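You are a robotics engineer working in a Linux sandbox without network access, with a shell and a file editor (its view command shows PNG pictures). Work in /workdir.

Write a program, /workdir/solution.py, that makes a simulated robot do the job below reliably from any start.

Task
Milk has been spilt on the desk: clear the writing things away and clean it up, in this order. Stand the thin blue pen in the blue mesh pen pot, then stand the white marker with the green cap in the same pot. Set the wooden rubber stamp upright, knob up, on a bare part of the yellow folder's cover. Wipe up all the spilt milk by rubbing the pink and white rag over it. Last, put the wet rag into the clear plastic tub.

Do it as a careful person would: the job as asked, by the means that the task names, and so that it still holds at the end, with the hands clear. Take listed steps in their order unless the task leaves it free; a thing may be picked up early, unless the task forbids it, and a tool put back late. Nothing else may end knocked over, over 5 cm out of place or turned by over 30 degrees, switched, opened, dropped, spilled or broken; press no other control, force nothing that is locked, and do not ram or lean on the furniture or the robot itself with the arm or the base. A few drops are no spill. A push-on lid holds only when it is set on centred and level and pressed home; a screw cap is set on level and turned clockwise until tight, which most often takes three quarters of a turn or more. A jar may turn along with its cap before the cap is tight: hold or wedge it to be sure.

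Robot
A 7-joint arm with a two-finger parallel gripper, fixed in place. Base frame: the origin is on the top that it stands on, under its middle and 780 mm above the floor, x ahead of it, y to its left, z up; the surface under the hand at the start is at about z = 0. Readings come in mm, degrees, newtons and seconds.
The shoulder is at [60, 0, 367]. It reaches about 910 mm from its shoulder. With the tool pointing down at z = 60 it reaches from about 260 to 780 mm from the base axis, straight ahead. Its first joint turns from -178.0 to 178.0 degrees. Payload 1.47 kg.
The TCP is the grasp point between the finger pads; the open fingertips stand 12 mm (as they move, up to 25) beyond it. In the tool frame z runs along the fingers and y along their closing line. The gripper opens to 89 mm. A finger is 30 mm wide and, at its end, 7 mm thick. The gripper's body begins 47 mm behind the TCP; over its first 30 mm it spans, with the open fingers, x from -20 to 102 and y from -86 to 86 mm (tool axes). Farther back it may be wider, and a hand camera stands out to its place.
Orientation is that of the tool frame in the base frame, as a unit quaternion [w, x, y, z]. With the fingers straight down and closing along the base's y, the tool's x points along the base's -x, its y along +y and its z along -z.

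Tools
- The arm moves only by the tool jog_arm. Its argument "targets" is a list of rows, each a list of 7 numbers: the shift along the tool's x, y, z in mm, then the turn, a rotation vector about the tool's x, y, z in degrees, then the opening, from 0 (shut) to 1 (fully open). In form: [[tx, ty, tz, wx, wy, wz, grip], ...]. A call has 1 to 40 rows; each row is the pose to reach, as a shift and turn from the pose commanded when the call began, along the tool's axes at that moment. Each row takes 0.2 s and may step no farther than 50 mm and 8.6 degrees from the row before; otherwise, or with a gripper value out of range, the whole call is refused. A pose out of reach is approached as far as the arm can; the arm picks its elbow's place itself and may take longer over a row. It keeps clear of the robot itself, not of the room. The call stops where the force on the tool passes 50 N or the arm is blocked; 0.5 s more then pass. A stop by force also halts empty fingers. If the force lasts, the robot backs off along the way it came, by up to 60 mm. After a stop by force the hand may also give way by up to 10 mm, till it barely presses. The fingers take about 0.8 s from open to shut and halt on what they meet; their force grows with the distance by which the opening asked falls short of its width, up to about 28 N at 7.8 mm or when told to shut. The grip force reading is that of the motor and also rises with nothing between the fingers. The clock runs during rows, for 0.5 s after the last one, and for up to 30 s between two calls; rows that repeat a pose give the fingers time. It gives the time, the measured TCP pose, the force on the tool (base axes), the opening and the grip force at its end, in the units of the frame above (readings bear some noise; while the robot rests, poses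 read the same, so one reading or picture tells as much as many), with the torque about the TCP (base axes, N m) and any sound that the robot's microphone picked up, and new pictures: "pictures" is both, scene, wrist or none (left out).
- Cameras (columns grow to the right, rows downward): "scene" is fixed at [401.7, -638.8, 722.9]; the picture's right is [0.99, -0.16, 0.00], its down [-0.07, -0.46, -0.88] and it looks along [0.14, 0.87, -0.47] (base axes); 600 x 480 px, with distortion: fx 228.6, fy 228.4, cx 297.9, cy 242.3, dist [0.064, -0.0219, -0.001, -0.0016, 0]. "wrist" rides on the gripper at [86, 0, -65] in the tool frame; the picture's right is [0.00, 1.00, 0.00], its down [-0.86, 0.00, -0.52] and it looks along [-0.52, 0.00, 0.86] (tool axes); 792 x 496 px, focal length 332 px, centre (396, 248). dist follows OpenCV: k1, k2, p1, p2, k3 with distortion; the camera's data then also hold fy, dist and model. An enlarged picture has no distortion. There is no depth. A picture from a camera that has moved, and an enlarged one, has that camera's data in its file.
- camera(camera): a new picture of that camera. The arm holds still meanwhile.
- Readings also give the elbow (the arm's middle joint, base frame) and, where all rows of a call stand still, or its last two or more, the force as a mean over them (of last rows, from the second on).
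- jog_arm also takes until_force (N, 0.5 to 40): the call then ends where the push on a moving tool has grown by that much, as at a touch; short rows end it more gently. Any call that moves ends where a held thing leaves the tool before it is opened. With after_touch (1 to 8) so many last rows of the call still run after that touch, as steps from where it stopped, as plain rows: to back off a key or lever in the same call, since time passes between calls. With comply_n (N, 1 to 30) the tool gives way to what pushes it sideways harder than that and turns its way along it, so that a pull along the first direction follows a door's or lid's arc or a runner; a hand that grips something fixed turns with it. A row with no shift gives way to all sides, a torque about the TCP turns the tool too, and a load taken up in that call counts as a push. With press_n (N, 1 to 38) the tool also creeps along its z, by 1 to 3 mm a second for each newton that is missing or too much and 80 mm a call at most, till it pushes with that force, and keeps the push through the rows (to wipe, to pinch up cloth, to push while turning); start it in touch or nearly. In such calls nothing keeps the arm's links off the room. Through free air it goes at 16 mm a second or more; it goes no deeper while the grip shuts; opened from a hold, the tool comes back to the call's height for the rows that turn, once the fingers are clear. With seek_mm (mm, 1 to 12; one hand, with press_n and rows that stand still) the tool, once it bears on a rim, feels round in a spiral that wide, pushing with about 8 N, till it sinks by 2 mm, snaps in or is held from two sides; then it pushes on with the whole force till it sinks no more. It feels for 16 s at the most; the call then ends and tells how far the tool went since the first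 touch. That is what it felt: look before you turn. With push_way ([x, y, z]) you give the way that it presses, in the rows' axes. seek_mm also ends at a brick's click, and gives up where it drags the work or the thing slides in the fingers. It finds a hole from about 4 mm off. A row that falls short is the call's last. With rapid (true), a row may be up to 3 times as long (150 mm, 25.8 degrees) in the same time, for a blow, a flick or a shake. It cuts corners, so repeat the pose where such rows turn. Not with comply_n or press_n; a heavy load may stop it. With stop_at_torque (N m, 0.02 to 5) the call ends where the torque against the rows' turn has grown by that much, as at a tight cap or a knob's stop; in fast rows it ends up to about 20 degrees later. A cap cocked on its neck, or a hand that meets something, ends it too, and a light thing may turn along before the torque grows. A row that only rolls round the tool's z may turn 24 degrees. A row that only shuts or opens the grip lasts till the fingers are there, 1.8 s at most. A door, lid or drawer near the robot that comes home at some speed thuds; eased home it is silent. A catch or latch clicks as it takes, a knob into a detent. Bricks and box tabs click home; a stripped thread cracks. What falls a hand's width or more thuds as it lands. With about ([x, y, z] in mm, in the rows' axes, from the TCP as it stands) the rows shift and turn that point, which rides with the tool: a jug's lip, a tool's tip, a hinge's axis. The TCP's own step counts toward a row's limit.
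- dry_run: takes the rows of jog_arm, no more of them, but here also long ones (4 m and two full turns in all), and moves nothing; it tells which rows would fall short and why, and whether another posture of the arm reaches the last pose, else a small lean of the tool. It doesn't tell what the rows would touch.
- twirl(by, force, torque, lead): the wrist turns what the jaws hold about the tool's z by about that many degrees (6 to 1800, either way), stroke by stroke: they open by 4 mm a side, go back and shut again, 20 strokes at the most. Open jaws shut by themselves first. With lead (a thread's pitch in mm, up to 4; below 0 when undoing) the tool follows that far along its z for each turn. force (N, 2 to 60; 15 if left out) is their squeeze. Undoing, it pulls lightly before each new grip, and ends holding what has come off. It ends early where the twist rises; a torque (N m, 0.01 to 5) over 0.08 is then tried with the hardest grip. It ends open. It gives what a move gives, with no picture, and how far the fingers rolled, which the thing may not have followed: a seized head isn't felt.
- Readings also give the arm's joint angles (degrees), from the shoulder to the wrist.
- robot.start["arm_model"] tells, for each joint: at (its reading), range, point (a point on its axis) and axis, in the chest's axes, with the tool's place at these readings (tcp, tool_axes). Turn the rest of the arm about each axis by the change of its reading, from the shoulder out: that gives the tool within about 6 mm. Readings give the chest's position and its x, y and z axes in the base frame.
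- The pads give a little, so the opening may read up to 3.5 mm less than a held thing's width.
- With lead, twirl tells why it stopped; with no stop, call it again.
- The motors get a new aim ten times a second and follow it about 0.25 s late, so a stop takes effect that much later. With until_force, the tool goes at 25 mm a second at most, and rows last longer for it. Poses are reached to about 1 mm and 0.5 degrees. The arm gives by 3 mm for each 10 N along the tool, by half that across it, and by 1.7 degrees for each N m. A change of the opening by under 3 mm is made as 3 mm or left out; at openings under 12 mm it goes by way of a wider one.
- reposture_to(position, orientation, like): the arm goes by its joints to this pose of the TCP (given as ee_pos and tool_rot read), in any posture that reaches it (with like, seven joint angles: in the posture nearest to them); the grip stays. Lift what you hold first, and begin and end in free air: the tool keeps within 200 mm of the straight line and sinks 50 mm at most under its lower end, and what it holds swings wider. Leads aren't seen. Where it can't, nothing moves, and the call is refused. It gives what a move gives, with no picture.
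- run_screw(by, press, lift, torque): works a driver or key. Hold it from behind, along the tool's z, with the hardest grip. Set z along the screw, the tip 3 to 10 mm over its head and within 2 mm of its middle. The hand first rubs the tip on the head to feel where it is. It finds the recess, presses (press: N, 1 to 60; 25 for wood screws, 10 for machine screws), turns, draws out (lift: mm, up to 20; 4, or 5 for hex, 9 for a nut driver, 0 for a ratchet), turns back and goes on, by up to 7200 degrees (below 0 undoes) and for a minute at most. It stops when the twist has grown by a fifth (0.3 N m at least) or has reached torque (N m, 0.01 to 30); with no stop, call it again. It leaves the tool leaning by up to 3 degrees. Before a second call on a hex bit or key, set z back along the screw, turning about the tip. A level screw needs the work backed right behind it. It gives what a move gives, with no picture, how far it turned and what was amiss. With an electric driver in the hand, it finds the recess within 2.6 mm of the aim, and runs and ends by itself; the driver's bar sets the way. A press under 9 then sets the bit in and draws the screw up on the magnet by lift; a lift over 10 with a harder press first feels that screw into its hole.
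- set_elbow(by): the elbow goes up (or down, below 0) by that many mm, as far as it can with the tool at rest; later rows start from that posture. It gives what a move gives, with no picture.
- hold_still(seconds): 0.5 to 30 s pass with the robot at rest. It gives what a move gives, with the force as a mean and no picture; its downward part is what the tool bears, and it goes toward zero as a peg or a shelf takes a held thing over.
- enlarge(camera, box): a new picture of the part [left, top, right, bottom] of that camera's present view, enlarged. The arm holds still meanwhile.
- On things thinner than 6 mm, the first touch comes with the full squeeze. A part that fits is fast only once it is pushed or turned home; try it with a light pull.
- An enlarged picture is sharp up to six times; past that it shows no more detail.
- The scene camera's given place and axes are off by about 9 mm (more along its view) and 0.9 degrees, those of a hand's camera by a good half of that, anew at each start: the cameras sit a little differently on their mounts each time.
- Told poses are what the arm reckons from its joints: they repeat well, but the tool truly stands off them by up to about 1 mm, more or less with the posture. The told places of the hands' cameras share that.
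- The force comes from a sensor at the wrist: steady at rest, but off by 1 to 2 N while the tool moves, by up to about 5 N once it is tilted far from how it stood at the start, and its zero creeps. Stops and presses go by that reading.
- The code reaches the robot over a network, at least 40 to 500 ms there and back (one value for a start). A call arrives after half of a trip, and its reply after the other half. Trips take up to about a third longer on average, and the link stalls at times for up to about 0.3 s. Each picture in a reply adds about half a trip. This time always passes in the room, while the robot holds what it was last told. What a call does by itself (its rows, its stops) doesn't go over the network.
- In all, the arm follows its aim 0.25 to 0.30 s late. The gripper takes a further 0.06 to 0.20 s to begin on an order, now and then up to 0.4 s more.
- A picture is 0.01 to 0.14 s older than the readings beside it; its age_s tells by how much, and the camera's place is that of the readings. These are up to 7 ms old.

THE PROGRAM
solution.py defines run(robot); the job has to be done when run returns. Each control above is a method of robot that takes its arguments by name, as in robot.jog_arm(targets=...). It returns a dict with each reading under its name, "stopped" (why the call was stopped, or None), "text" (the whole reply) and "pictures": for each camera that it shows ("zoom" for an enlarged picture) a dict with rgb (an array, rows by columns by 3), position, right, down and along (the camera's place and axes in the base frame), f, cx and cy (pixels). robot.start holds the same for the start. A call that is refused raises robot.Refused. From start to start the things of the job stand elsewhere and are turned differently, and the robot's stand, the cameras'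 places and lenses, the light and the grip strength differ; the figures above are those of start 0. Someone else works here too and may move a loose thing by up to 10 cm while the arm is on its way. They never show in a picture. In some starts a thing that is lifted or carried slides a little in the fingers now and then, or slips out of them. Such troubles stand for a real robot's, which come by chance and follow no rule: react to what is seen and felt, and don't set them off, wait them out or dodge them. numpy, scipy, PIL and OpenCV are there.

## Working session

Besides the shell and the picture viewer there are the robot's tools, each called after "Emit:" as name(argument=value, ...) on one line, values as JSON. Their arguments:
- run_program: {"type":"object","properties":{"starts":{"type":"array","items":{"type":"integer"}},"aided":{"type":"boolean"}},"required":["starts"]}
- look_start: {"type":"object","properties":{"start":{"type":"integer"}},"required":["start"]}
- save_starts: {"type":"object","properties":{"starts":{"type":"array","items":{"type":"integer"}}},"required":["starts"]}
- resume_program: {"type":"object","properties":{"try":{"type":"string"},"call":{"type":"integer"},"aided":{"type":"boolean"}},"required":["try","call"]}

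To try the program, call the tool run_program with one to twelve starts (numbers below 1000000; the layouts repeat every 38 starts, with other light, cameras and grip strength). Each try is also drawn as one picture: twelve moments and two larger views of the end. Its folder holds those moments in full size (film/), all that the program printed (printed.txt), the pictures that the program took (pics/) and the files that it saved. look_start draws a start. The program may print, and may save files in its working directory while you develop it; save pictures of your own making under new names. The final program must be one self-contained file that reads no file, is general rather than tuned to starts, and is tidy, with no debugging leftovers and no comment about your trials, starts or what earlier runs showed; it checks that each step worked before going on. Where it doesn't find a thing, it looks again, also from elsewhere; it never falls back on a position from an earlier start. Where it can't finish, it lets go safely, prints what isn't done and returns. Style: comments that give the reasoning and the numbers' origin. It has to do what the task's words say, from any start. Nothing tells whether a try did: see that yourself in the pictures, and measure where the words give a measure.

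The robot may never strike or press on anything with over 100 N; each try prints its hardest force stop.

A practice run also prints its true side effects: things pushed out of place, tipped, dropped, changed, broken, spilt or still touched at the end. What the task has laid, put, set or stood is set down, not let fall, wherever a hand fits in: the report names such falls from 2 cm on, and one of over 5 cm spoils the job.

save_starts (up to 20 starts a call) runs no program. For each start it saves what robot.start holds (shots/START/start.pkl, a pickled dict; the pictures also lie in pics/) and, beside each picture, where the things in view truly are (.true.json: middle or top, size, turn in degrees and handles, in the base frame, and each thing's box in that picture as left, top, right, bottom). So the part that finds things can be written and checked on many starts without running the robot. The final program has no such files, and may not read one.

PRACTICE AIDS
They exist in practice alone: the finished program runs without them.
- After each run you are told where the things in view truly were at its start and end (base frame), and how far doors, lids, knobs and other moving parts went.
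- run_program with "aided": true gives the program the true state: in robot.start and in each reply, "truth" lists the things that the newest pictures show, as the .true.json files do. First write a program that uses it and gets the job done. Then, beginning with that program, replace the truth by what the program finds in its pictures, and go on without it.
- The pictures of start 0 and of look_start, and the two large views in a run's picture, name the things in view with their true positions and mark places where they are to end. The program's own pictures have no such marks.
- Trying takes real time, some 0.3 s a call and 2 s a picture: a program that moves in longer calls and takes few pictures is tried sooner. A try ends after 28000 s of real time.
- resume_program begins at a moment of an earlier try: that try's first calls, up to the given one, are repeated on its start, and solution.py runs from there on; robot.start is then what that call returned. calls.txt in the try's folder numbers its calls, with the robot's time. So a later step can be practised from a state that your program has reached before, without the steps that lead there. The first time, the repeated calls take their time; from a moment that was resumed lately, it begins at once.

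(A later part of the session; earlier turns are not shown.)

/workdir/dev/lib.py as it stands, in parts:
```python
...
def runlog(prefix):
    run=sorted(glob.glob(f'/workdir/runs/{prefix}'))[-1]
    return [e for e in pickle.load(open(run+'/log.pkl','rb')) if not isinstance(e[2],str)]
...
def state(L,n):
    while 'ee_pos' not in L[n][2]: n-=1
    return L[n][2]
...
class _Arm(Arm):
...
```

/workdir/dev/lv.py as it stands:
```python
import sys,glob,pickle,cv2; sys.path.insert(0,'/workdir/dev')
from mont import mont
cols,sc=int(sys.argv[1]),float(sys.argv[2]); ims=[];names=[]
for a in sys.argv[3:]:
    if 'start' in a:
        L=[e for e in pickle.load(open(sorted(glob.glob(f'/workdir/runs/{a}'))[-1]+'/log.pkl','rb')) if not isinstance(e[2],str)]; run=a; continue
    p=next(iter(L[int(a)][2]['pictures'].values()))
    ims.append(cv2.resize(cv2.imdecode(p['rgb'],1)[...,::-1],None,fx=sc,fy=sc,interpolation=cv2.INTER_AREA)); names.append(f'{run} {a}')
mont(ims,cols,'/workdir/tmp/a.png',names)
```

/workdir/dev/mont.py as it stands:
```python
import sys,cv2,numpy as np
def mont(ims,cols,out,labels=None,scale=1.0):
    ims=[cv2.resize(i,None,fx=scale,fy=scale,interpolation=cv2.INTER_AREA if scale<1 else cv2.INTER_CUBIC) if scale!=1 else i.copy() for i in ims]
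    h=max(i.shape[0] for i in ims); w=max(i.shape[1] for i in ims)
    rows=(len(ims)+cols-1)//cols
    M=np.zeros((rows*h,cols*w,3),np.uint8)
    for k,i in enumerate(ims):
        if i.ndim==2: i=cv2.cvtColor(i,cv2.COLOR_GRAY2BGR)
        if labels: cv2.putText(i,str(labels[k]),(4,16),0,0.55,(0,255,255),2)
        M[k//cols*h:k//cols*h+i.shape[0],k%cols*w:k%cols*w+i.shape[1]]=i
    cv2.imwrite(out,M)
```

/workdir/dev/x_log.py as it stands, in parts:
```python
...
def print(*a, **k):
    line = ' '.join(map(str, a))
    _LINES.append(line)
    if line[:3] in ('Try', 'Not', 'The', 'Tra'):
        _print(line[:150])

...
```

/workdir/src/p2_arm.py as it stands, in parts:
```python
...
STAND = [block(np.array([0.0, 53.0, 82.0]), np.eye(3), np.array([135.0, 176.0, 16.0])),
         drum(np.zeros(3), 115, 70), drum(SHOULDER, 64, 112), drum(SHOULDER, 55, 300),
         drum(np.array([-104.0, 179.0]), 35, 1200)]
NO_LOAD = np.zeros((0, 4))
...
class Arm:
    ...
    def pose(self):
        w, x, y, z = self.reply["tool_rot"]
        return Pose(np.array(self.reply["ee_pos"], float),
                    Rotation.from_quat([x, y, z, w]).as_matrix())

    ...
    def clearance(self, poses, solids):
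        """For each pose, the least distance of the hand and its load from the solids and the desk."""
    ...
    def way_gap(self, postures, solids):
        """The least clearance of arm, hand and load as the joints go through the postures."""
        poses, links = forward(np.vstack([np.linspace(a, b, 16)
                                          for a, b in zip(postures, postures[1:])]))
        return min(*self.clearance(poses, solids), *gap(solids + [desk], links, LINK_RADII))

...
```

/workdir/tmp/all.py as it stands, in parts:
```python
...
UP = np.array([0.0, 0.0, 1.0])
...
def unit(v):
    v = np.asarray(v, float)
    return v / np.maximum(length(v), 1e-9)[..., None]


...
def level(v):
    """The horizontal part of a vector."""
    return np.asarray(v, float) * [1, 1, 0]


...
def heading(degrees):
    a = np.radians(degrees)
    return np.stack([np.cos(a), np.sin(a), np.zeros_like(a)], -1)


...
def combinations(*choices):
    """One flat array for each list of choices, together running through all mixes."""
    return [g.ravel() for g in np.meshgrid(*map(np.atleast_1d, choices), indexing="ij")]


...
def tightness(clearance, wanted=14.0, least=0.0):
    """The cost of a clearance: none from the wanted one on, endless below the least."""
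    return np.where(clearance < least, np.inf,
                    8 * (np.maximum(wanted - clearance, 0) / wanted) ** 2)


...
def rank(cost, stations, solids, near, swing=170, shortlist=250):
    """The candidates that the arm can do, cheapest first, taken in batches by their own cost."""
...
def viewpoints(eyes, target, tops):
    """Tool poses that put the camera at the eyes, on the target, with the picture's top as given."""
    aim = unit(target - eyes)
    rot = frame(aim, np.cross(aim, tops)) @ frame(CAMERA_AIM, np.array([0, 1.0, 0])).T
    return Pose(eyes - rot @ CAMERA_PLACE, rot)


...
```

Emit:
run_program(starts=[0,39,41,43], aided=true)

```text
start 0: the program ran to its end; ended at 193 s after 115 calls; force stops 0; side effects: none; picture: runs/011_start0/film.png
truly, at the start (base frame, mm): pen middle [765.0, -99.0, 5.0], turned -153.0 degrees; pen pot middle [550.0, -91.0, 49.0], turned -139.0 degrees; marker pen middle [677.0, 70.0, 9.0], turned 126.0 degrees; rubber stamp middle [406.0, -73.0, 39.0], turned -75.0 degrees; yellow folder middle [603.0, 370.0, 25.0], turned 6.0 degrees; pink rag middle [867.0, 219.0, 8.0], its own corners [[801.0, 137.0, 1.0], [923.0, 185.0, 1.0], [942.0, 296.0, 5.0], [790.0, 297.0, 1.0]], 46% lying open; clear tub middle [505.0, 77.0, 30.0], turned -17.0 degrees
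truly, at the end (base frame, mm): pen middle [530.0, -108.0, 74.0], turned -132.0 degrees; pen pot middle [550.0, -91.0, 49.0], turned -139.0 degrees; marker pen middle [677.0, 70.0, 9.0], turned 126.0 degrees; rubber stamp middle [406.0, -73.0, 39.0], turned -75.0 degrees; yellow folder middle [603.0, 370.0, 25.0], turned 6.0 degrees; pink rag middle [867.0, 219.0, 8.0], its own corners [[801.0, 137.0, 1.0], [923.0, 185.0, 1.0], [942.0, 296.0, 5.0], [790.0, 297.0, 1.0]], 46% lying open; clear tub middle [505.0, 77.0, 30.0], turned -17.0 degrees; video lead middle [496.0, 307.0, 4.0]; bottom paper sheet middle [537.0, 338.0, 25.0], its own corners [[446.0, 226.0, 14.0], [642.0, 239.0, 15.0], [628.0, 450.0, 36.0], [432.0, 436.0, 35.0]], 100% lying open; lower blue folder cover middle [612.0, 324.0, 16.0], turned to -0.0 degrees (shut 0.0, open 178.0); top paper sheet middle [535.0, 339.0, 26.0], its own corners [[449.0, 224.0, 14.0], [644.0, 244.0, 16.0], [622.0, 454.0, 37.0], [427.0, 433.0, 35.0]], 100% lying open; lower blue folder middle [613.0, 323.0, 14.0], turned 4.0 degrees; middle paper sheet middle [535.0, 340.0, 26.0], its own corners [[452.0, 222.0, 14.0], [646.0, 248.0, 17.0], [617.0, 458.0, 37.0], [423.0, 431.0, 35.0]], 100% lying open; upper blue folder cover middle [605.0, 339.0, 21.0], turned to -0.0 degrees (shut 0.0, open 178.0); upper blue folder middle [606.0, 338.0, 19.0], turned 4.0 degrees; crumpled plastic bag middle [312.0, 246.0, 4.0], its own corners [[209.0, 159.0, 7.0], [398.0, 169.0, 0.0], [416.0, 330.0, 1.0], [216.0, 328.0, 0.0]], 80% lying open
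truly, parts that move: computer power button slides from 0 (shut) to 2 (open) mm: -0 at the start, -0 to -0 on the way, -0 at the end; lower blue folder cover turns from 0 (shut) to 178 (open) degrees: -0 at the start, -0 to -0 on the way, -0 at the end; upper blue folder cover turns from 0 (shut) to 178 (open) degrees: -0 at the start, -0 to -0 on the way, -0 at the end; yellow folder cover turns from 0 (shut) to 178 (open) degrees: -0 at the start, -0 to -0 on the way, -0 at the end
Trying again: the pen isn't seen where it belongs
Trying again: the pen is nowhere to be seen
Trying again: the pen is nowhere to be seen
Not done: stand the pen in the pot; stand the marker in the pot; set the stamp on the folder; wipe up the milk; put the rag into the tub

start 39: the program ran to its end; ended at 198 s after 117 calls; force stops 0; side effects: none; picture: runs/011_start39/film.png
truly, at the start (base frame, mm): pen middle [776.0, -81.0, 5.0], turned -13.0 degrees; pen pot middle [451.0, -81.0, 49.0], turned -82.0 degrees; marker pen middle [575.0, 7.0, 9.0], turned -108.0 degrees; rubber stamp middle [248.0, -3.0, 39.0], turned -13.0 degrees; yellow folder middle [553.0, 370.0, 25.0], turned 6.0 degrees; pink rag middle [817.0, 219.0, 8.0], its own corners [[751.0, 137.0, 1.0], [873.0, 185.0, 1.0], [892.0, 296.0, 5.0], [740.0, 297.0, 1.0]], 46% lying open; clear tub middle [391.0, 68.0, 30.0], turned 84.0 degrees; computer case middle [275.0, 544.0, 145.0], turned -5.0 degrees; top paper sheet middle [485.0, 339.0, 26.0], its own corners [[399.0, 224.0, 14.0], [594.0, 244.0, 16.0], [572.0, 454.0, 37.0], [377.0, 433.0, 35.0]], 100% lying open; middle paper sheet middle [485.0, 340.0, 26.0], its own corners [[402.0, 222.0, 14.0], [596.0, 248.0, 17.0], [567.0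, 458.0, 37.0], [373.0, 431.0, 35.0]], 100% lying open; bottom paper sheet middle [487.0, 338.0, 25.0], its own corners [[396.0, 226.0, 14.0], [592.0, 239.0, 15.0], [578.0, 450.0, 36.0], [382.0, 436.0, 35.0]], 100% lying open; far lead connector middle [351.0, 349.0, 9.0], turned -92.0 degrees; video lead middle [446.0, 307.0, 4.0]; near video lead plug middle [319.0, 337.0, 8.0], turned -98.0 degrees; yellow folder cover middle [553.0, 371.0, 27.0], turned to -0.0 degrees (shut 0.0, open 178.0); far lead plug middle [325.0, 429.0, 20.0], turned 150.0 degrees
truly, at the end (base frame, mm): pen middle [435.0, -101.0, 73.0], turned 62.0 degrees; pen pot middle [451.0, -81.0, 49.0], turned -82.0 degrees; marker pen middle [575.0, 7.0, 9.0], turned -108.0 degrees; rubber stamp middle [248.0, -3.0, 39.0], turned -13.0 degrees; yellow folder middle [553.0, 370.0, 25.0], turned 6.0 degrees; pink rag middle [817.0, 219.0, 8.0], its own corners [[751.0, 137.0, 1.0], [873.0, 185.0, 1.0], [892.0, 296.0, 5.0], [740.0, 297.0, 1.0]], 46% lying open; clear tub middle [391.0, 68.0, 30.0], turned 84.0 degrees; video lead middle [446.0, 307.0, 4.0]; bottom paper sheet middle [487.0, 338.0, 25.0], its own corners [[396.0, 226.0, 14.0], [592.0, 239.0, 15.0], [578.0, 450.0, 36.0], [382.0, 436.0, 35.0]], 100% lying open; lower blue folder cover middle [562.0, 324.0, 16.0], turned to -0.0 degrees (shut 0.0, open 178.0); top paper sheet middle [485.0, 339.0, 26.0], its own corners [[399.0, 224.0, 14.0], [594.0, 244.0, 16.0], [572.0, 454.0, 37.0], [377.0, 433.0, 35.0]], 100% lying open; lower blue folder middle [563.0, 323.0, 14.0], turned 4.0 degrees; middle paper sheet middle [485.0, 340.0, 26.0], its own corners [[402.0, 222.0, 14.0], [596.0, 248.0, 17.0], [567.0, 458.0, 37.0], [373.0, 431.0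, 35.0]], 100% lying open; crumpled plastic bag middle [262.0, 246.0, 4.0], its own corners [[159.0, 159.0, 7.0], [348.0, 169.0, 0.0], [366.0, 330.0, 1.0], [166.0, 328.0, 0.0]], 80% lying open; near lead plug middle [267.0, 259.0, 20.0], turned 125.0 degrees; upper blue folder cover middle [555.0, 339.0, 21.0], turned to -0.0 degrees (shut 0.0, open 178.0)
truly, parts that move: yellow folder cover turns from 0 (shut) to 178 (open) degrees: -0 at the start, -0 to -0 on the way, -0 at the end; computer power button slides from 0 (shut) to 2 (open) mm: -0 at the start, -0 to -0 on the way, -0 at the end; lower blue folder cover turns from 0 (shut) to 178 (open) degrees: -0 at the start, -0 to -0 on the way, -0 at the end; upper blue folder cover turns from 0 (shut) to 178 (open) degrees: -0 at the start, -0 to -0 on the way, -0 at the end
Trying again: the pen isn't seen where it belongs
Trying again: the pen is nowhere to be seen
Trying again: the pen is nowhere to be seen
Not done: stand the pen in the pot; stand the marker in the pot; set the stamp on the folder; wipe up the milk; put the rag into the tub

start 41: the program ran to its end; ended at 201 s after 115 calls; force stops 0; side effects: none; picture: runs/011_start41/film.png
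truly, at the start (base frame, mm): pen middle [455.0, -582.0, 5.0], turned 124.0 degrees; pen pot middle [405.0, -429.0, 49.0], turned -155.0 degrees; marker pen middle [477.0, -357.0, 9.0], turned -22.0 degrees; rubber stamp middle [81.0, -177.0, 39.0], turned -45.0 degrees; yellow folder middle [653.0, -129.0, 25.0], turned -39.0 degrees; pink rag middle [732.0, -422.0, 8.0], its own corners [[628.0, -434.0, 1.0], [748.0, -486.0, 1.0], [840.0, -421.0, 5.0], [733.0, -313.0, 1.0]], 46% lying open; clear tub middle [205.0, -266.0, 30.0], turned -69.0 degrees; top paper sheet middle [583.0, -104.0, 26.0], its own corners [[440.0, -124.0, 14.0], [593.0, -247.0, 16.0], [725.0, -83.0, 37.0], [573.0, 40.0, 35.0]], 100% lying open; middle paper sheet middle [583.0, -102.0, 26.0], its own corners [[441.0, -127.0, 14.0], [597.0, -245.0, 17.0], [725.0, -77.0, 37.0], [569.0, 41.0, 35.0]], 100% lying open; bottom paper sheet middle [583.0, -105.0, 25.0], its own corners [[440.0, -120.0, 14.0], [588.0, -249.0, 15.0], [726.0, -90.0, 36.0], [579.0, 39.0, 35.0]], 100% lying open; video lead middle [533.0, -98.0, 4.0]; near lead plug middle [372.0, -6.0, 20.0], turned 80.0 degrees; near video lead plug middle [464.0, 13.0, 8.0], turned -143.0 degrees; far lead connector middle [495.0, -2.0, 9.0], turned -137.0 degrees; crumpled plastic bag middle [359.0, -11.0, 4.0], its own corners [[225.0, 0.0, 7.0], [365.0, -126.0, 0.0], [492.0, -26.0, 1.0], [350.0, 114.0, 0.0]], 80% lying open; near power lead middle [341.0, -7.0, 6.0]
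truly, at the end (base frame, mm): pen middle [363.0, -377.0, 74.0], turned 53.0 degrees; pen pot middle [346.0, -397.0, 49.0], turned -158.0 degrees; marker pen middle [477.0, -357.0, 9.0], turned -22.0 degrees; rubber stamp middle [81.0, -177.0, 39.0], turned -45.0 degrees; yellow folder middle [653.0, -129.0, 25.0], turned -39.0 degrees; pink rag middle [732.0, -422.0, 8.0], its own corners [[628.0, -434.0, 1.0], [748.0, -486.0, 1.0], [840.0, -421.0, 5.0], [733.0, -313.0, 1.0]], 46% lying open; clear tub middle [205.0, -266.0, 30.0], turned -69.0 degrees; video lead middle [533.0, -98.0, 4.0]; near power lead middle [341.0, -7.0, 6.0]; crumpled plastic bag middle [359.0, -11.0, 4.0], its own corners [[225.0, 0.0, 7.0], [365.0, -126.0, 0.0], [492.0, -26.0, 1.0], [350.0, 114.0, 0.0]], 80% lying open; near lead plug middle [372.0, -6.0, 20.0], turned 80.0 degrees; bottom paper sheet middle [583.0, -105.0, 25.0], its own corners [[440.0, -120.0, 14.0], [588.0, -249.0, 15.0], [726.0, -90.0, 36.0], [579.0, 39.0, 35.0]], 100% lying open; top paper sheet middle [583.0, -104.0, 26.0], its own corners [[440.0, -124.0, 14.0], [593.0, -247.0, 16.0], [725.0, -83.0, 37.0], [573.0, 40.0, 35.0]], 100% lying open; middle paper sheet middle [583.0, -102.0, 26.0], its own corners [[441.0, -127.0, 14.0], [597.0, -245.0, 17.0], [725.0, -77.0, 37.0], [569.0, 41.0, 35.0]], 100% lying open; lower blue folder cover middle [627.0, -168.0, 16.0], turned to -0.0 degrees (shut 0.0, open 178.0); lower blue folder middle [627.0, -169.0, 14.0], turned -41.0 degrees
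truly, parts that move: computer power button slides from 0 (shut) to 2 (open) mm: -0 at the start, -0 to -0 on the way, -0 at the end; lower blue folder cover turns from 0 (shut) to 178 (open) degrees: -0 at the start, -0 to -0 on the way, -0 at the end; upper blue folder cover turns from 0 (shut) to 178 (open) degrees: -0 at the start, -0 to -0 on the way, -0 at the end; yellow folder cover turns from 0 (shut) to 178 (open) degrees: -0 at the start, -0 to -0 on the way, -0 at the end
Trying again: the pen isn't seen where it belongs
Trying again: the pen is nowhere to be seen
Trying again: the pen is nowhere to be seen
Not done: stand the pen in the pot; stand the marker in the pot; set the stamp on the folder; wipe up the milk; put the rag into the tub

start 43: the program ran to its end; ended at 17 s after 19 calls; force stops 0; side effects: none; picture: runs/011_start43/film.png
truly, at the start (base frame, mm): pen middle [599.0, 2.0, 5.0], turned -173.0 degrees; pen pot middle [443.0, -87.0, 49.0], turned 39.0 degrees; marker pen middle [633.0, 115.0, 9.0], turned 179.0 degrees; rubber stamp middle [172.0, -59.0, 39.0], turned 11.0 degrees; yellow folder middle [553.0, 370.0, 25.0], turned 6.0 degrees; pink rag middle [817.0, 219.0, 8.0], its own corners [[751.0, 137.0, 1.0], [873.0, 185.0, 1.0], [892.0, 296.0, 5.0], [740.0, 297.0, 1.0]], 46% lying open; clear tub middle [403.0, 74.0, 30.0], turned 99.0 degrees
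truly, at the end (base frame, mm): pen middle [599.0, 2.0, 5.0], turned -173.0 degrees; pen pot middle [443.0, -87.0, 49.0], turned 39.0 degrees; marker pen middle [633.0, 115.0, 9.0], turned 179.0 degrees; rubber stamp middle [172.0, -59.0, 39.0], turned 11.0 degrees; yellow folder middle [553.0, 370.0, 25.0], turned 6.0 degrees; pink rag middle [817.0, 219.0, 8.0], its own corners [[751.0, 137.0, 1.0], [873.0, 185.0, 1.0], [892.0, 296.0, 5.0], [740.0, 297.0, 1.0]], 46% lying open; clear tub middle [403.0, 74.0, 30.0], turned 99.0 degrees
Trying again: the yellow folder is nowhere to be seen
Trying again: the yellow folder is nowhere to be seen
Trying again: the yellow folder is nowhere to be seen
Trying again: the yellow folder is nowhere to be seen
Trying again: the yellow folder is nowhere to be seen
Trying again: the yellow folder is nowhere to be seen
Not done: stand the pen in the pot; stand the marker in the pot; set the stamp on the folder; wipe up the milk; put the rag into the tub
```

```bash
cd /workdir && sed -n 14,125p runs/011_start0/log.txt | cut -c1-175; head -20 runs/011_start43/log.txt | cut -c1-200; grep -h calibration runs/011*/log.txt
```

```text
   13 enlarge 
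   14 t18 repostu   [406.5 -74.1 332.6] F[ 0.1 -0.1 -0.1] w88.8  
   15 camera 
   16 t20 repostu   [361.7  86.7 333.5] F[0.1 0.4 0.3] w88.8  
   17 camera 
   18 enlarge 
      calibration wrist [-5.09, 2.5, -5.69, 0.03, -0.41, -0.2] [0.02, -0.05] 1040
      calibration scene [-3.62, -8.17, 8.72, 0.07, -0.22, 0.13] [0.0, -0.04] 1139
      fit pot 6v 0.75 at [550.6 -89.6  49. ] z[0.0, 0.0, 1.0] err [0.6 1.4 0. ] 0.2s
      fit tub 6v 0.61 at [505.3  78.7  30. ] z[0.0, 0.0, 1.0] err [0.3 1.7 0. ] 0.3s
      fit pen 6v 0.85 at [767.  -99.8   4.8] z[-0.89, -0.45, 0.0] err [ 2.  -0.8 -0.2] 1.1s
      fit marker 6v 0.83 at [676.3  70.6   9. ] z[0.57, -0.82, 0.0] err [-0.7  0.6  0. ] 1.2s
      fit stamp 6v 0.70 at [405.9 -71.1  39. ] z[0.0, 0.0, 1.0] err [-0.1  1.9  0. ] 2.0s
      milk [802.7  50.6   0. ] 11869 rag [863.9 220.2   0. ] 18775
== take pen 
== choose_grip pen 
      cost 2.8 opening 31.6 tilt 30 joints [-12.  50.   0.  92.  53.  23.  94.]
   19 t42 jog_arm 1  [361.8  86.7 333.5] F[0.2 0.1 0.2] w31.6  
   20 t45 repostu   [ 729.4 -118.7   83.7] F[-0.2  0.  -0.1] w31.6  
   21 camera 
   22 enlarge 
      review pot old 0.66 sight 1.00 [(0.0, 0.0), (0.66, 1.0)]  
      fit tub 2v 0.22 at [504.4  72.5  30. ] z[0.0, 0.0, 1.0] err [-0.6 -4.5  0. ] 0.1s
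      review tub old 0.13 sight 0.12 [(0.0, 0.0), (0.17, 0.12)]  
      review pen old 0.73 sight 1.85 [(0.67, 1.0), (0.64, 0.85)]  
      fit marker 2v 0.52 at [723.2  81.5 -12.8] z[-0.06, 0.96, -0.27] err [ 46.2  11.5 -21.8] 0.4s
      review marker old 0.26 sight 0.57 [(0.29, 0.55), (0.03, 0.03)]  
      fit stamp 2v 0.14 at [561.8 -11.1  39. ] z[0.0, 0.0, 1.0] err [155.8  61.9   0. ] 0.3s
      review stamp old 0.00 sight 0.00 []  
   23 t47 jog_arm 1  [ 729.9 -118.3   84.1] F[ 0.1 -0.1  0.1] w31.6  
   24 t48 hold_st  {'seconds': 0.5} [ 729.9 -118.3   84.1] F[0.1 0.  0.2] w31.6  
   25 t51 jog_arm 11 {'until_force': 5} [ 729.8 -119.1   33.1] F[0.3 0.  0.4] w31.6  
   26 t53 jog_arm 8 {'until_force': 3.5} [ 730.  -118.4   29.3] F[0.1 0.3 0.7] w31.6 stopped in row 8: the force on the tool changed by as much as was asked; the commanded pos
   27 t54 hold_st  {'seconds': 0.5} [ 730.  -118.5   29.3] F[0.1 0.3 0.5] w31.6  
   28 camera 
   29 enlarge 
      review pot old 0.54 sight 0.81 [(0.0, 0.0), (0.6, 0.81)]  
      fit tub 2v 0.10 at [500.8  72.4  30. ] z[0.0, 0.0, 1.0] err [-4.2 -4.6 -0. ] 0.1s
      review tub old 0.04 sight 0.05 [(0.0, 0.0), (0.05, 0.05)]  
      fit pen 2v 0.52 at [ 758.1 -105.6   13.7] z[-0.88, -0.47, 0.09] err [-6.9 -6.6  8.7] 0.3s
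      review pen old 0.44 sight 1.31 [(0.36, 1.0), (0.46, 0.31)] MISSING 
      fit marker 2v 0.39 at [700.4 -11.7   9. ] z[-0.41, -0.91, 0.0] err [ 23.4 -81.7   0. ] 0.4s
      review marker old 0.17 sight 0.50 [(0.21, 0.5), (0.0, 0.0)]  
      fit stamp 2v 0.17 at [ 482.6 -175.1   39. ] z[0.0, 0.0, 1.0] err [  76.6 -102.1    0. ] 0.3s
      review stamp old 0.00 sight 0.00 []  
   30 t57 jog_arm 1  [ 730.  -118.6   29.6] F[0.3 0.  1. ] w9.2  
      TRUTH pen [765.0, -99.0, 5.0] -> [765.0, -99.0, 60.0]
   31 t59 jog_arm 4  [ 729.9 -117.8   84.6] F[0.2 0.1 0.1] w9.2  
   32 camera 
   33 enlarge 
      review pot old 0.66 sight 1.00 [(0.0, 0.0), (0.66, 1.0)]  
      fit tub 2v 0.23 at [504.2  72.2  30. ] z[0.0, 0.0, 1.0] err [-0.8 -4.8  0. ] 0.1s
      review tub old 0.13 sight 0.12 [(0.0, 0.0), (0.18, 0.12)]  
      fit marker 2v 0.54 at [721.   76.4 -10.6] z[-0.05, 0.96, -0.27] err [ 44.    6.4 -19.6] 0.4s
      review marker old 0.26 sight 0.57 [(0.3, 0.55), (0.01, 0.03)]  
      fit stamp 2v 0.15 at [561.7 -12.   39. ] z[0.0, 0.0, 1.0] err [155.7  61.   -0. ] 0.3s
      review stamp old 0.00 sight 0.00 []  
      grip pen [-23.3   0.   42.4] z[0.86, -0.0, -0.5] [(0.01, 0.38), (0.49, 0.33)] truth [-22.    0.9  41.3]
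== put  pot
   34 dry_run 
      TRUTH pen [765.0, -99.0, 60.0] -> [537.0, -101.0, 190.0]
   35 t67 jog_arm 19  [551.7 -84.7 233.9] F[ 0.4 -0.1  0.2] w9.2  
   36 camera 
   37 enlarge 
      review pot old 0.67 sight 1.04 [(0.02, 0.04), (0.68, 1.0)]  
      review tub old 0.56 sight 1.17 [(0.22, 0.22), (0.55, 0.95)]  
      review marker old 0.78 sight 0.89 [(0.0, 0.0), (0.8, 0.89)]  
      review stamp old 0.68 sight 2.00 []  
      grip pen [-19.   -0.   43.4] z[0.87, -0.0, -0.5] [(0.01, 0.44), (0.67, 0.69)] truth [-23.2   1.   43.2] REGRIP from [-23.3   0.   42.4]
      TRUTH pen [537.0, -101.0, 190.0] -> [539.0, -99.0, 187.0]
   38 t70 jog_arm 1  [554.3 -82.6 231.1] F[0.3 0.  0.5] w9.2  
   39 t71 hold_st  {'seconds': 0.5} [554.2 -82.6 231.1] F[0.4 0.  0.4] w9.2  
      TRUTH pen [539.0, -99.0, 187.0] -> [539.0, -99.0, 75.0]
   40 t77 jog_arm 23 {'until_force': 5} [554.2 -82.4 118.5] F[ 0.  -0.2  1.5] w9.2 stopped in row 23: the force on the tool changed by as much as was asked; the commanded po 
   41 t78 hold_st  {'seconds': 0.5} [554.2 -82.3 118.5] F[ 0.  -0.3  1.2] w9.2  
   42 camera 
   43 enlarge 
      review pot old 0.75 sight 1.12 [(0.5, 0.27), (0.66, 0.85)]  
      review tub old 0.55 sight 1.18 [(0.33, 0.25), (0.49, 0.93)]  
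      fit marker 2v 0.54 at [714.   37.8  -3.3] z[0.19, 0.73, -0.66] err [ 37.  -32.2 -12.3] 0.3s
      review marker old 0.27 sight 0.52 [(0.0, 0.0), (0.34, 0.52)]  
      review stamp old 0.74 sight 2.00 []  
      TRUTH pen [539.0, -99.0, 75.0] -> [530.0, -108.0, 74.0]
   44 t80 jog_arm 1  [554.2 -82.3 118.4] F[0.3 0.  0.4] w29.3  
   45 t82 jog_arm 5  [553.5 -82.3 188. ] F[0.3 0.1 0.4] w29.3  
   46 t83 jog_arm 1  [553.6 -82.2 188.3] F[0.2 0.  0.4] w88.8  
   47 t84 repostu   [605.1 -55.  246.8] F[0.4 0.1 0.3] w88.8  
   48 camera 
   49 t86 repostu   [523.  -55.  257.3] F[ 0.3 -0.1  0.3] w88.8  
   50 camera 
      fit pot 2v 0.76 at [550.8 -90.6  49. ] z[0.0, 0.0, 1.0] err [0.8 0.4 0. ] 0.1s
      fit pen 2v 0.22 at [614.9 -50.7   3.4] z[0.73, -0.22, -0.65] err [ 84.9  57.3 -70.6] 0.3s
Trying again: the pen isn't seen where it belongs
== recover 
   51 t88 jog_arm 1  [523.4 -55.1 257.4] F[ 0.3 -0.1  0.4] w88.8  
== survey 
   52 t92 repostu   [501.7 169.2 462.2] F[0.3 0.1 0.3] w88.8  
   53 camera 
   54 t93 repostu   [641.7 134.8 328.7] F[0.1 0.5 0.2] w88.8  
   55 camera 
   56 t97 repostu   [ 605.5 -137.7  295.6] F[0.2 0.1 0.1] w88.8  
   57 camera 
   58 t101 repostu   [471.6  96.  311.3] F[0.2 0.2 0.1] w88.8  
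   59 camera 
   60 t103 repostu   [406.7 -73.8 332.6] F[0.3 0.2 0.2] w88.8  
   61 camera 
   62 t105 repostu   [362.2  87.4 333.3] F[0.1 0.1 0.3] w88.8  
   63 camera 
      fit pot 6v 0.72 at [550.7 -89.9  49. ] z[0.0, 0.0, 1.0] err [0.7 1.1 0. ] 0.2s
      fit tub 6v 0.62 at [505.4  78.8  30. ] z[0.0, 0.0, 1.0] err [0.4 1.8 0. ] 0.4s
      fit pen 6v 0.23 at [526.4 -99.5  69.5] z[0.15, -0.46, 0.88] err [-3.6  8.5 -4.5] 1.2s
   64 t110 repostu   [521.7 -72.4 231.6] F[0.2 0.  0.3] w88.8  
    1 camera 
== survey 
    2 t4 repostu   [ 279.6 -333.8  522. ] F[ 0.6 -0.1  0. ] w88.7  
    3 camera 
Trying again: the yellow folder is nowhere to be seen
== recover 
    4 t5 jog_arm 1  [ 279.6 -333.7  522.1] F[ 0.5 -0.2  0. ] w88.7  
== survey 
    5 t6 repostu   [ 279.6 -333.7  522.1] F[ 0.4  0.1 -0.2] w88.7  
    6 camera 
Trying again: the yellow folder is nowhere to be seen
== recover 
    7 t8 jog_arm 1  [ 279.6 -333.7  522.1] F[0.4 0.  0. ] w88.7  
== survey 
    8 t9 repostu   [ 279.6 -333.7  522.1] F[ 0.4 -0.1 -0.4] w88.7  
    9 camera 
Trying again: the yellow folder is nowhere to be seen
== recover 
   10 t10 jog_arm 1  [ 279.6 -333.7  522.1] F[ 0.4  0.  -0.4] w88.7  
== survey 
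      calibration wrist [-5.09, 2.5, -5.69, 0.03, -0.41, -0.2] [0.02, -0.05] 1040
      calibration scene [-3.62, -8.17, 8.72, 0.07, -0.22, 0.13] [0.0, -0.04] 1139
      calibration wrist [-3.32, 1.24, -0.39, -0.01, 0.22, -0.06] [0.01, -0.07] 772
      calibration scene [-2.05, -0.31, -6.08, -0.13, -1.18, 1.77] [0.05, -0.04] 1082
      calibration wrist [-4.05, -1.01, -1.74, 0.33, -0.1, 0.16] [-0.0, -0.07] 885
      calibration scene [2.19, -5.22, -8.77, -0.01, 0.32, 0.72] [0.02, -0.06] 1209
```

```bash
cd /workdir && cat > tmp/d.py <<'EOF'
import sys; sys.path.insert(0,'dev')
from lib import *
from lib import _Arm
L=runlog('011_start43')
for n in (0,2):
    a=_Arm(state(L,n)); a.load=NO_LOAD; a.limp=False; print(a.joints,a.pose.pos)
    solids=STAND+[lambda p:p[...,2]-310]
    for az in (0.,50.,-50.):
        out, up, roll = combinations([0, 50], [0, 50], [0, -15, 15, -30, 30, -60, 60]); eye=480*heading(az)+620*UP
        eyes = eye + np.outer(out, unit(level(eye))) + np.outer(up, UP)
        poses=viewpoints(eyes,540*heading(az),heading(az+roll)); cost=(out+up)/30+(roll/17)**2+tightness(a.clearance(poses,solids),40,15)
        o=rank(cost,[poses],solids,a.joints)
        print(az,len(o),[(round(x.cost,1),np.round(x.joints).tolist(),round(a.way_gap([a.joints,x.joints],solids))) for x in o[:3]])
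EOF
python3 tmp/d.py; python3 dev/lv.py 2 0.9 011_start0 48 50 42 43 37 33
```

```text
[-107.7  -48.9   66.   123.6   43.9   83.8  122.2] [ 439.5 -146.3  347.5]
0.0 28 [(np.float64(0.5), [0.0, -41.0, 0.0, 130.0, 0.0, 62.0, 0.0], -52), (np.float64(1.2), [7.0, -39.0, 0.0, 129.0, -10.0, 64.0, 25.0], -50), (np.float64(1.5), [-7.0, -39.0, -0.0, 129.0, 10.0, 64.0, -25.0], -45)]
50.0 28 [(np.float64(1.0), [27.0, -40.0, 21.0, 127.0, 17.0, 62.0, -7.0], -61), (np.float64(1.7), [52.0, -36.0, -0.0, 127.0, 6.0, 61.0, -15.0], -53), (np.float64(1.8), [31.0, -38.0, 23.0, 125.0, 7.0, 62.0, 17.0], -57)]
-50.0 28 [(np.float64(1.6), [-91.0, -39.0, 21.0, 126.0, 26.0, 65.0, -27.0], 25), (np.float64(1.7), [-19.0, -39.0, -21.0, 126.0, -26.0, 66.0, 31.0], -40), (np.float64(2.3), [-57.0, -24.0, 0.0, 116.0, 3.0, 64.0, -8.0], 25)]
[-86.5 -38.1  18.3 126.3  22.7  64.3 -24.5] [ 279.6 -333.8  522. ]
0.0 28 [(np.float64(0.3), [0.0, -41.0, 0.0, 130.0, 0.0, 62.0, 0.0], -28), (np.float64(1.0), [-7.0, -39.0, -0.0, 129.0, 10.0, 64.0, -25.0], -25), (np.float64(1.1), [7.0, -39.0, 0.0, 129.0, -10.0, 64.0, 25.0], -25)]
50.0 28 [(np.float64(0.8), [59.0, -36.0, -0.0, 127.0, -5.0, 60.0, 10.0], -19), (np.float64(1.5), [52.0, -36.0, -0.0, 127.0, 6.0, 61.0, -15.0], -19), (np.float64(1.7), [31.0, -38.0, 23.0, 125.0, 7.0, 62.0, 17.0], -24)]
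-50.0 28 [(np.float64(0.9), [-91.0, -39.0, 21.0, 126.0, 26.0, 65.0, -27.0], 51), (np.float64(1.5), [-84.0, -39.0, 22.0, 127.0, 16.0, 62.0, -3.0], 47), (np.float64(1.8), [-57.0, -24.0, 0.0, 116.0, 3.0, 64.0, -8.0], 32)]
```

View /workdir/tmp/a.png

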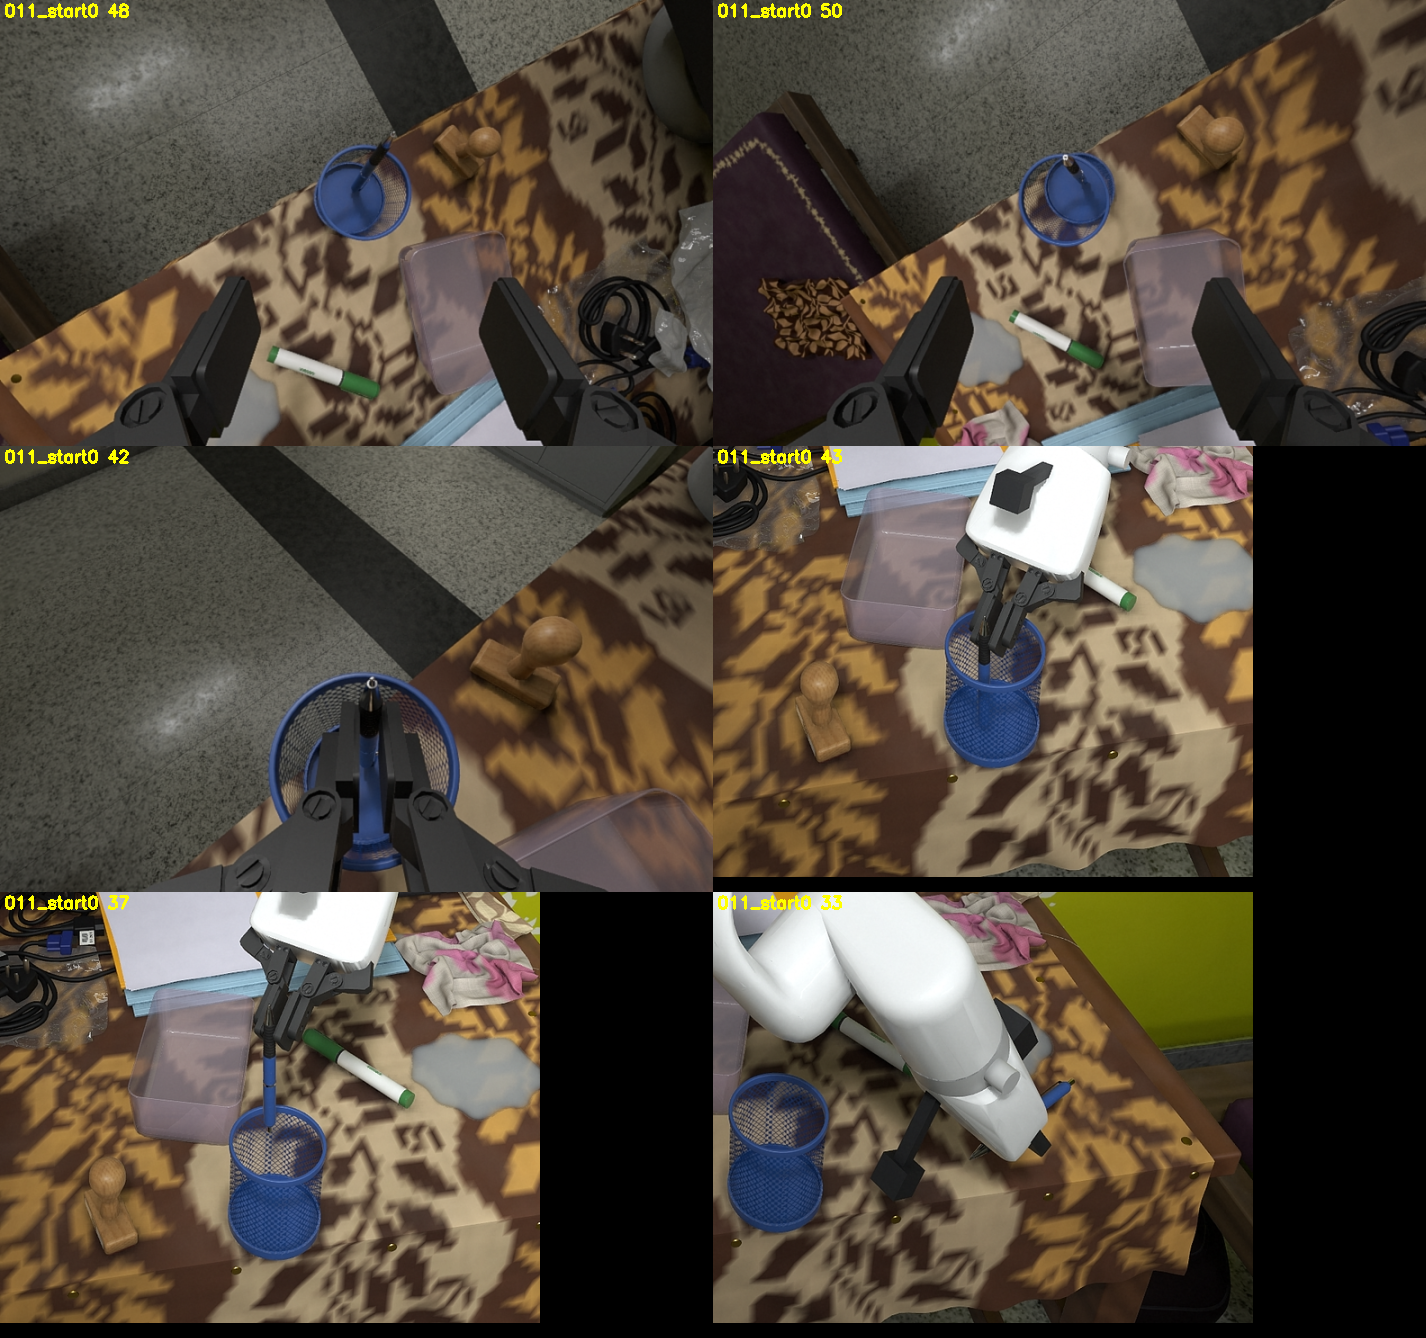

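```bash
cd /workdir && wc -l src/*.py dev/*.py && ls runs | tail -20
```

```text
   361 src/p1_geometry.py
   168 src/p2_arm.py
   220 src/p3_view.py
   252 src/p4_find.py
   262 src/p5_scene.py
   193 src/p6_plan.py
   153 src/p7_eyes.py
   278 src/p8_job.py
    50 src/p9_run.py
    13 dev/camu.py
    55 dev/colours.py
    17 dev/crops.py
    24 dev/kin0.py
    49 dev/lib.py
     9 dev/lv.py
    15 dev/maps.py
    11 dev/mont.py
    27 dev/prof.py
    13 dev/show.py
     7 dev/t_dbg.py
    15 dev/t_find.py
    44 dev/t_plan.py
    40 dev/t_stamp.py
    79 dev/x_base.py
   117 dev/x_log.py
    10 dev/x_self.py
    25 dev/x_survey.py
  2507 total
007_start73
008_start0
009_start40
009_start41
009_start45
009_start46
009_start50
009_start56
009_start58
009_start59
009_start61
009_start66
009_start72
009_start73
010_start0
010_start39
011_start0
011_start39
011_start41
011_start43
```

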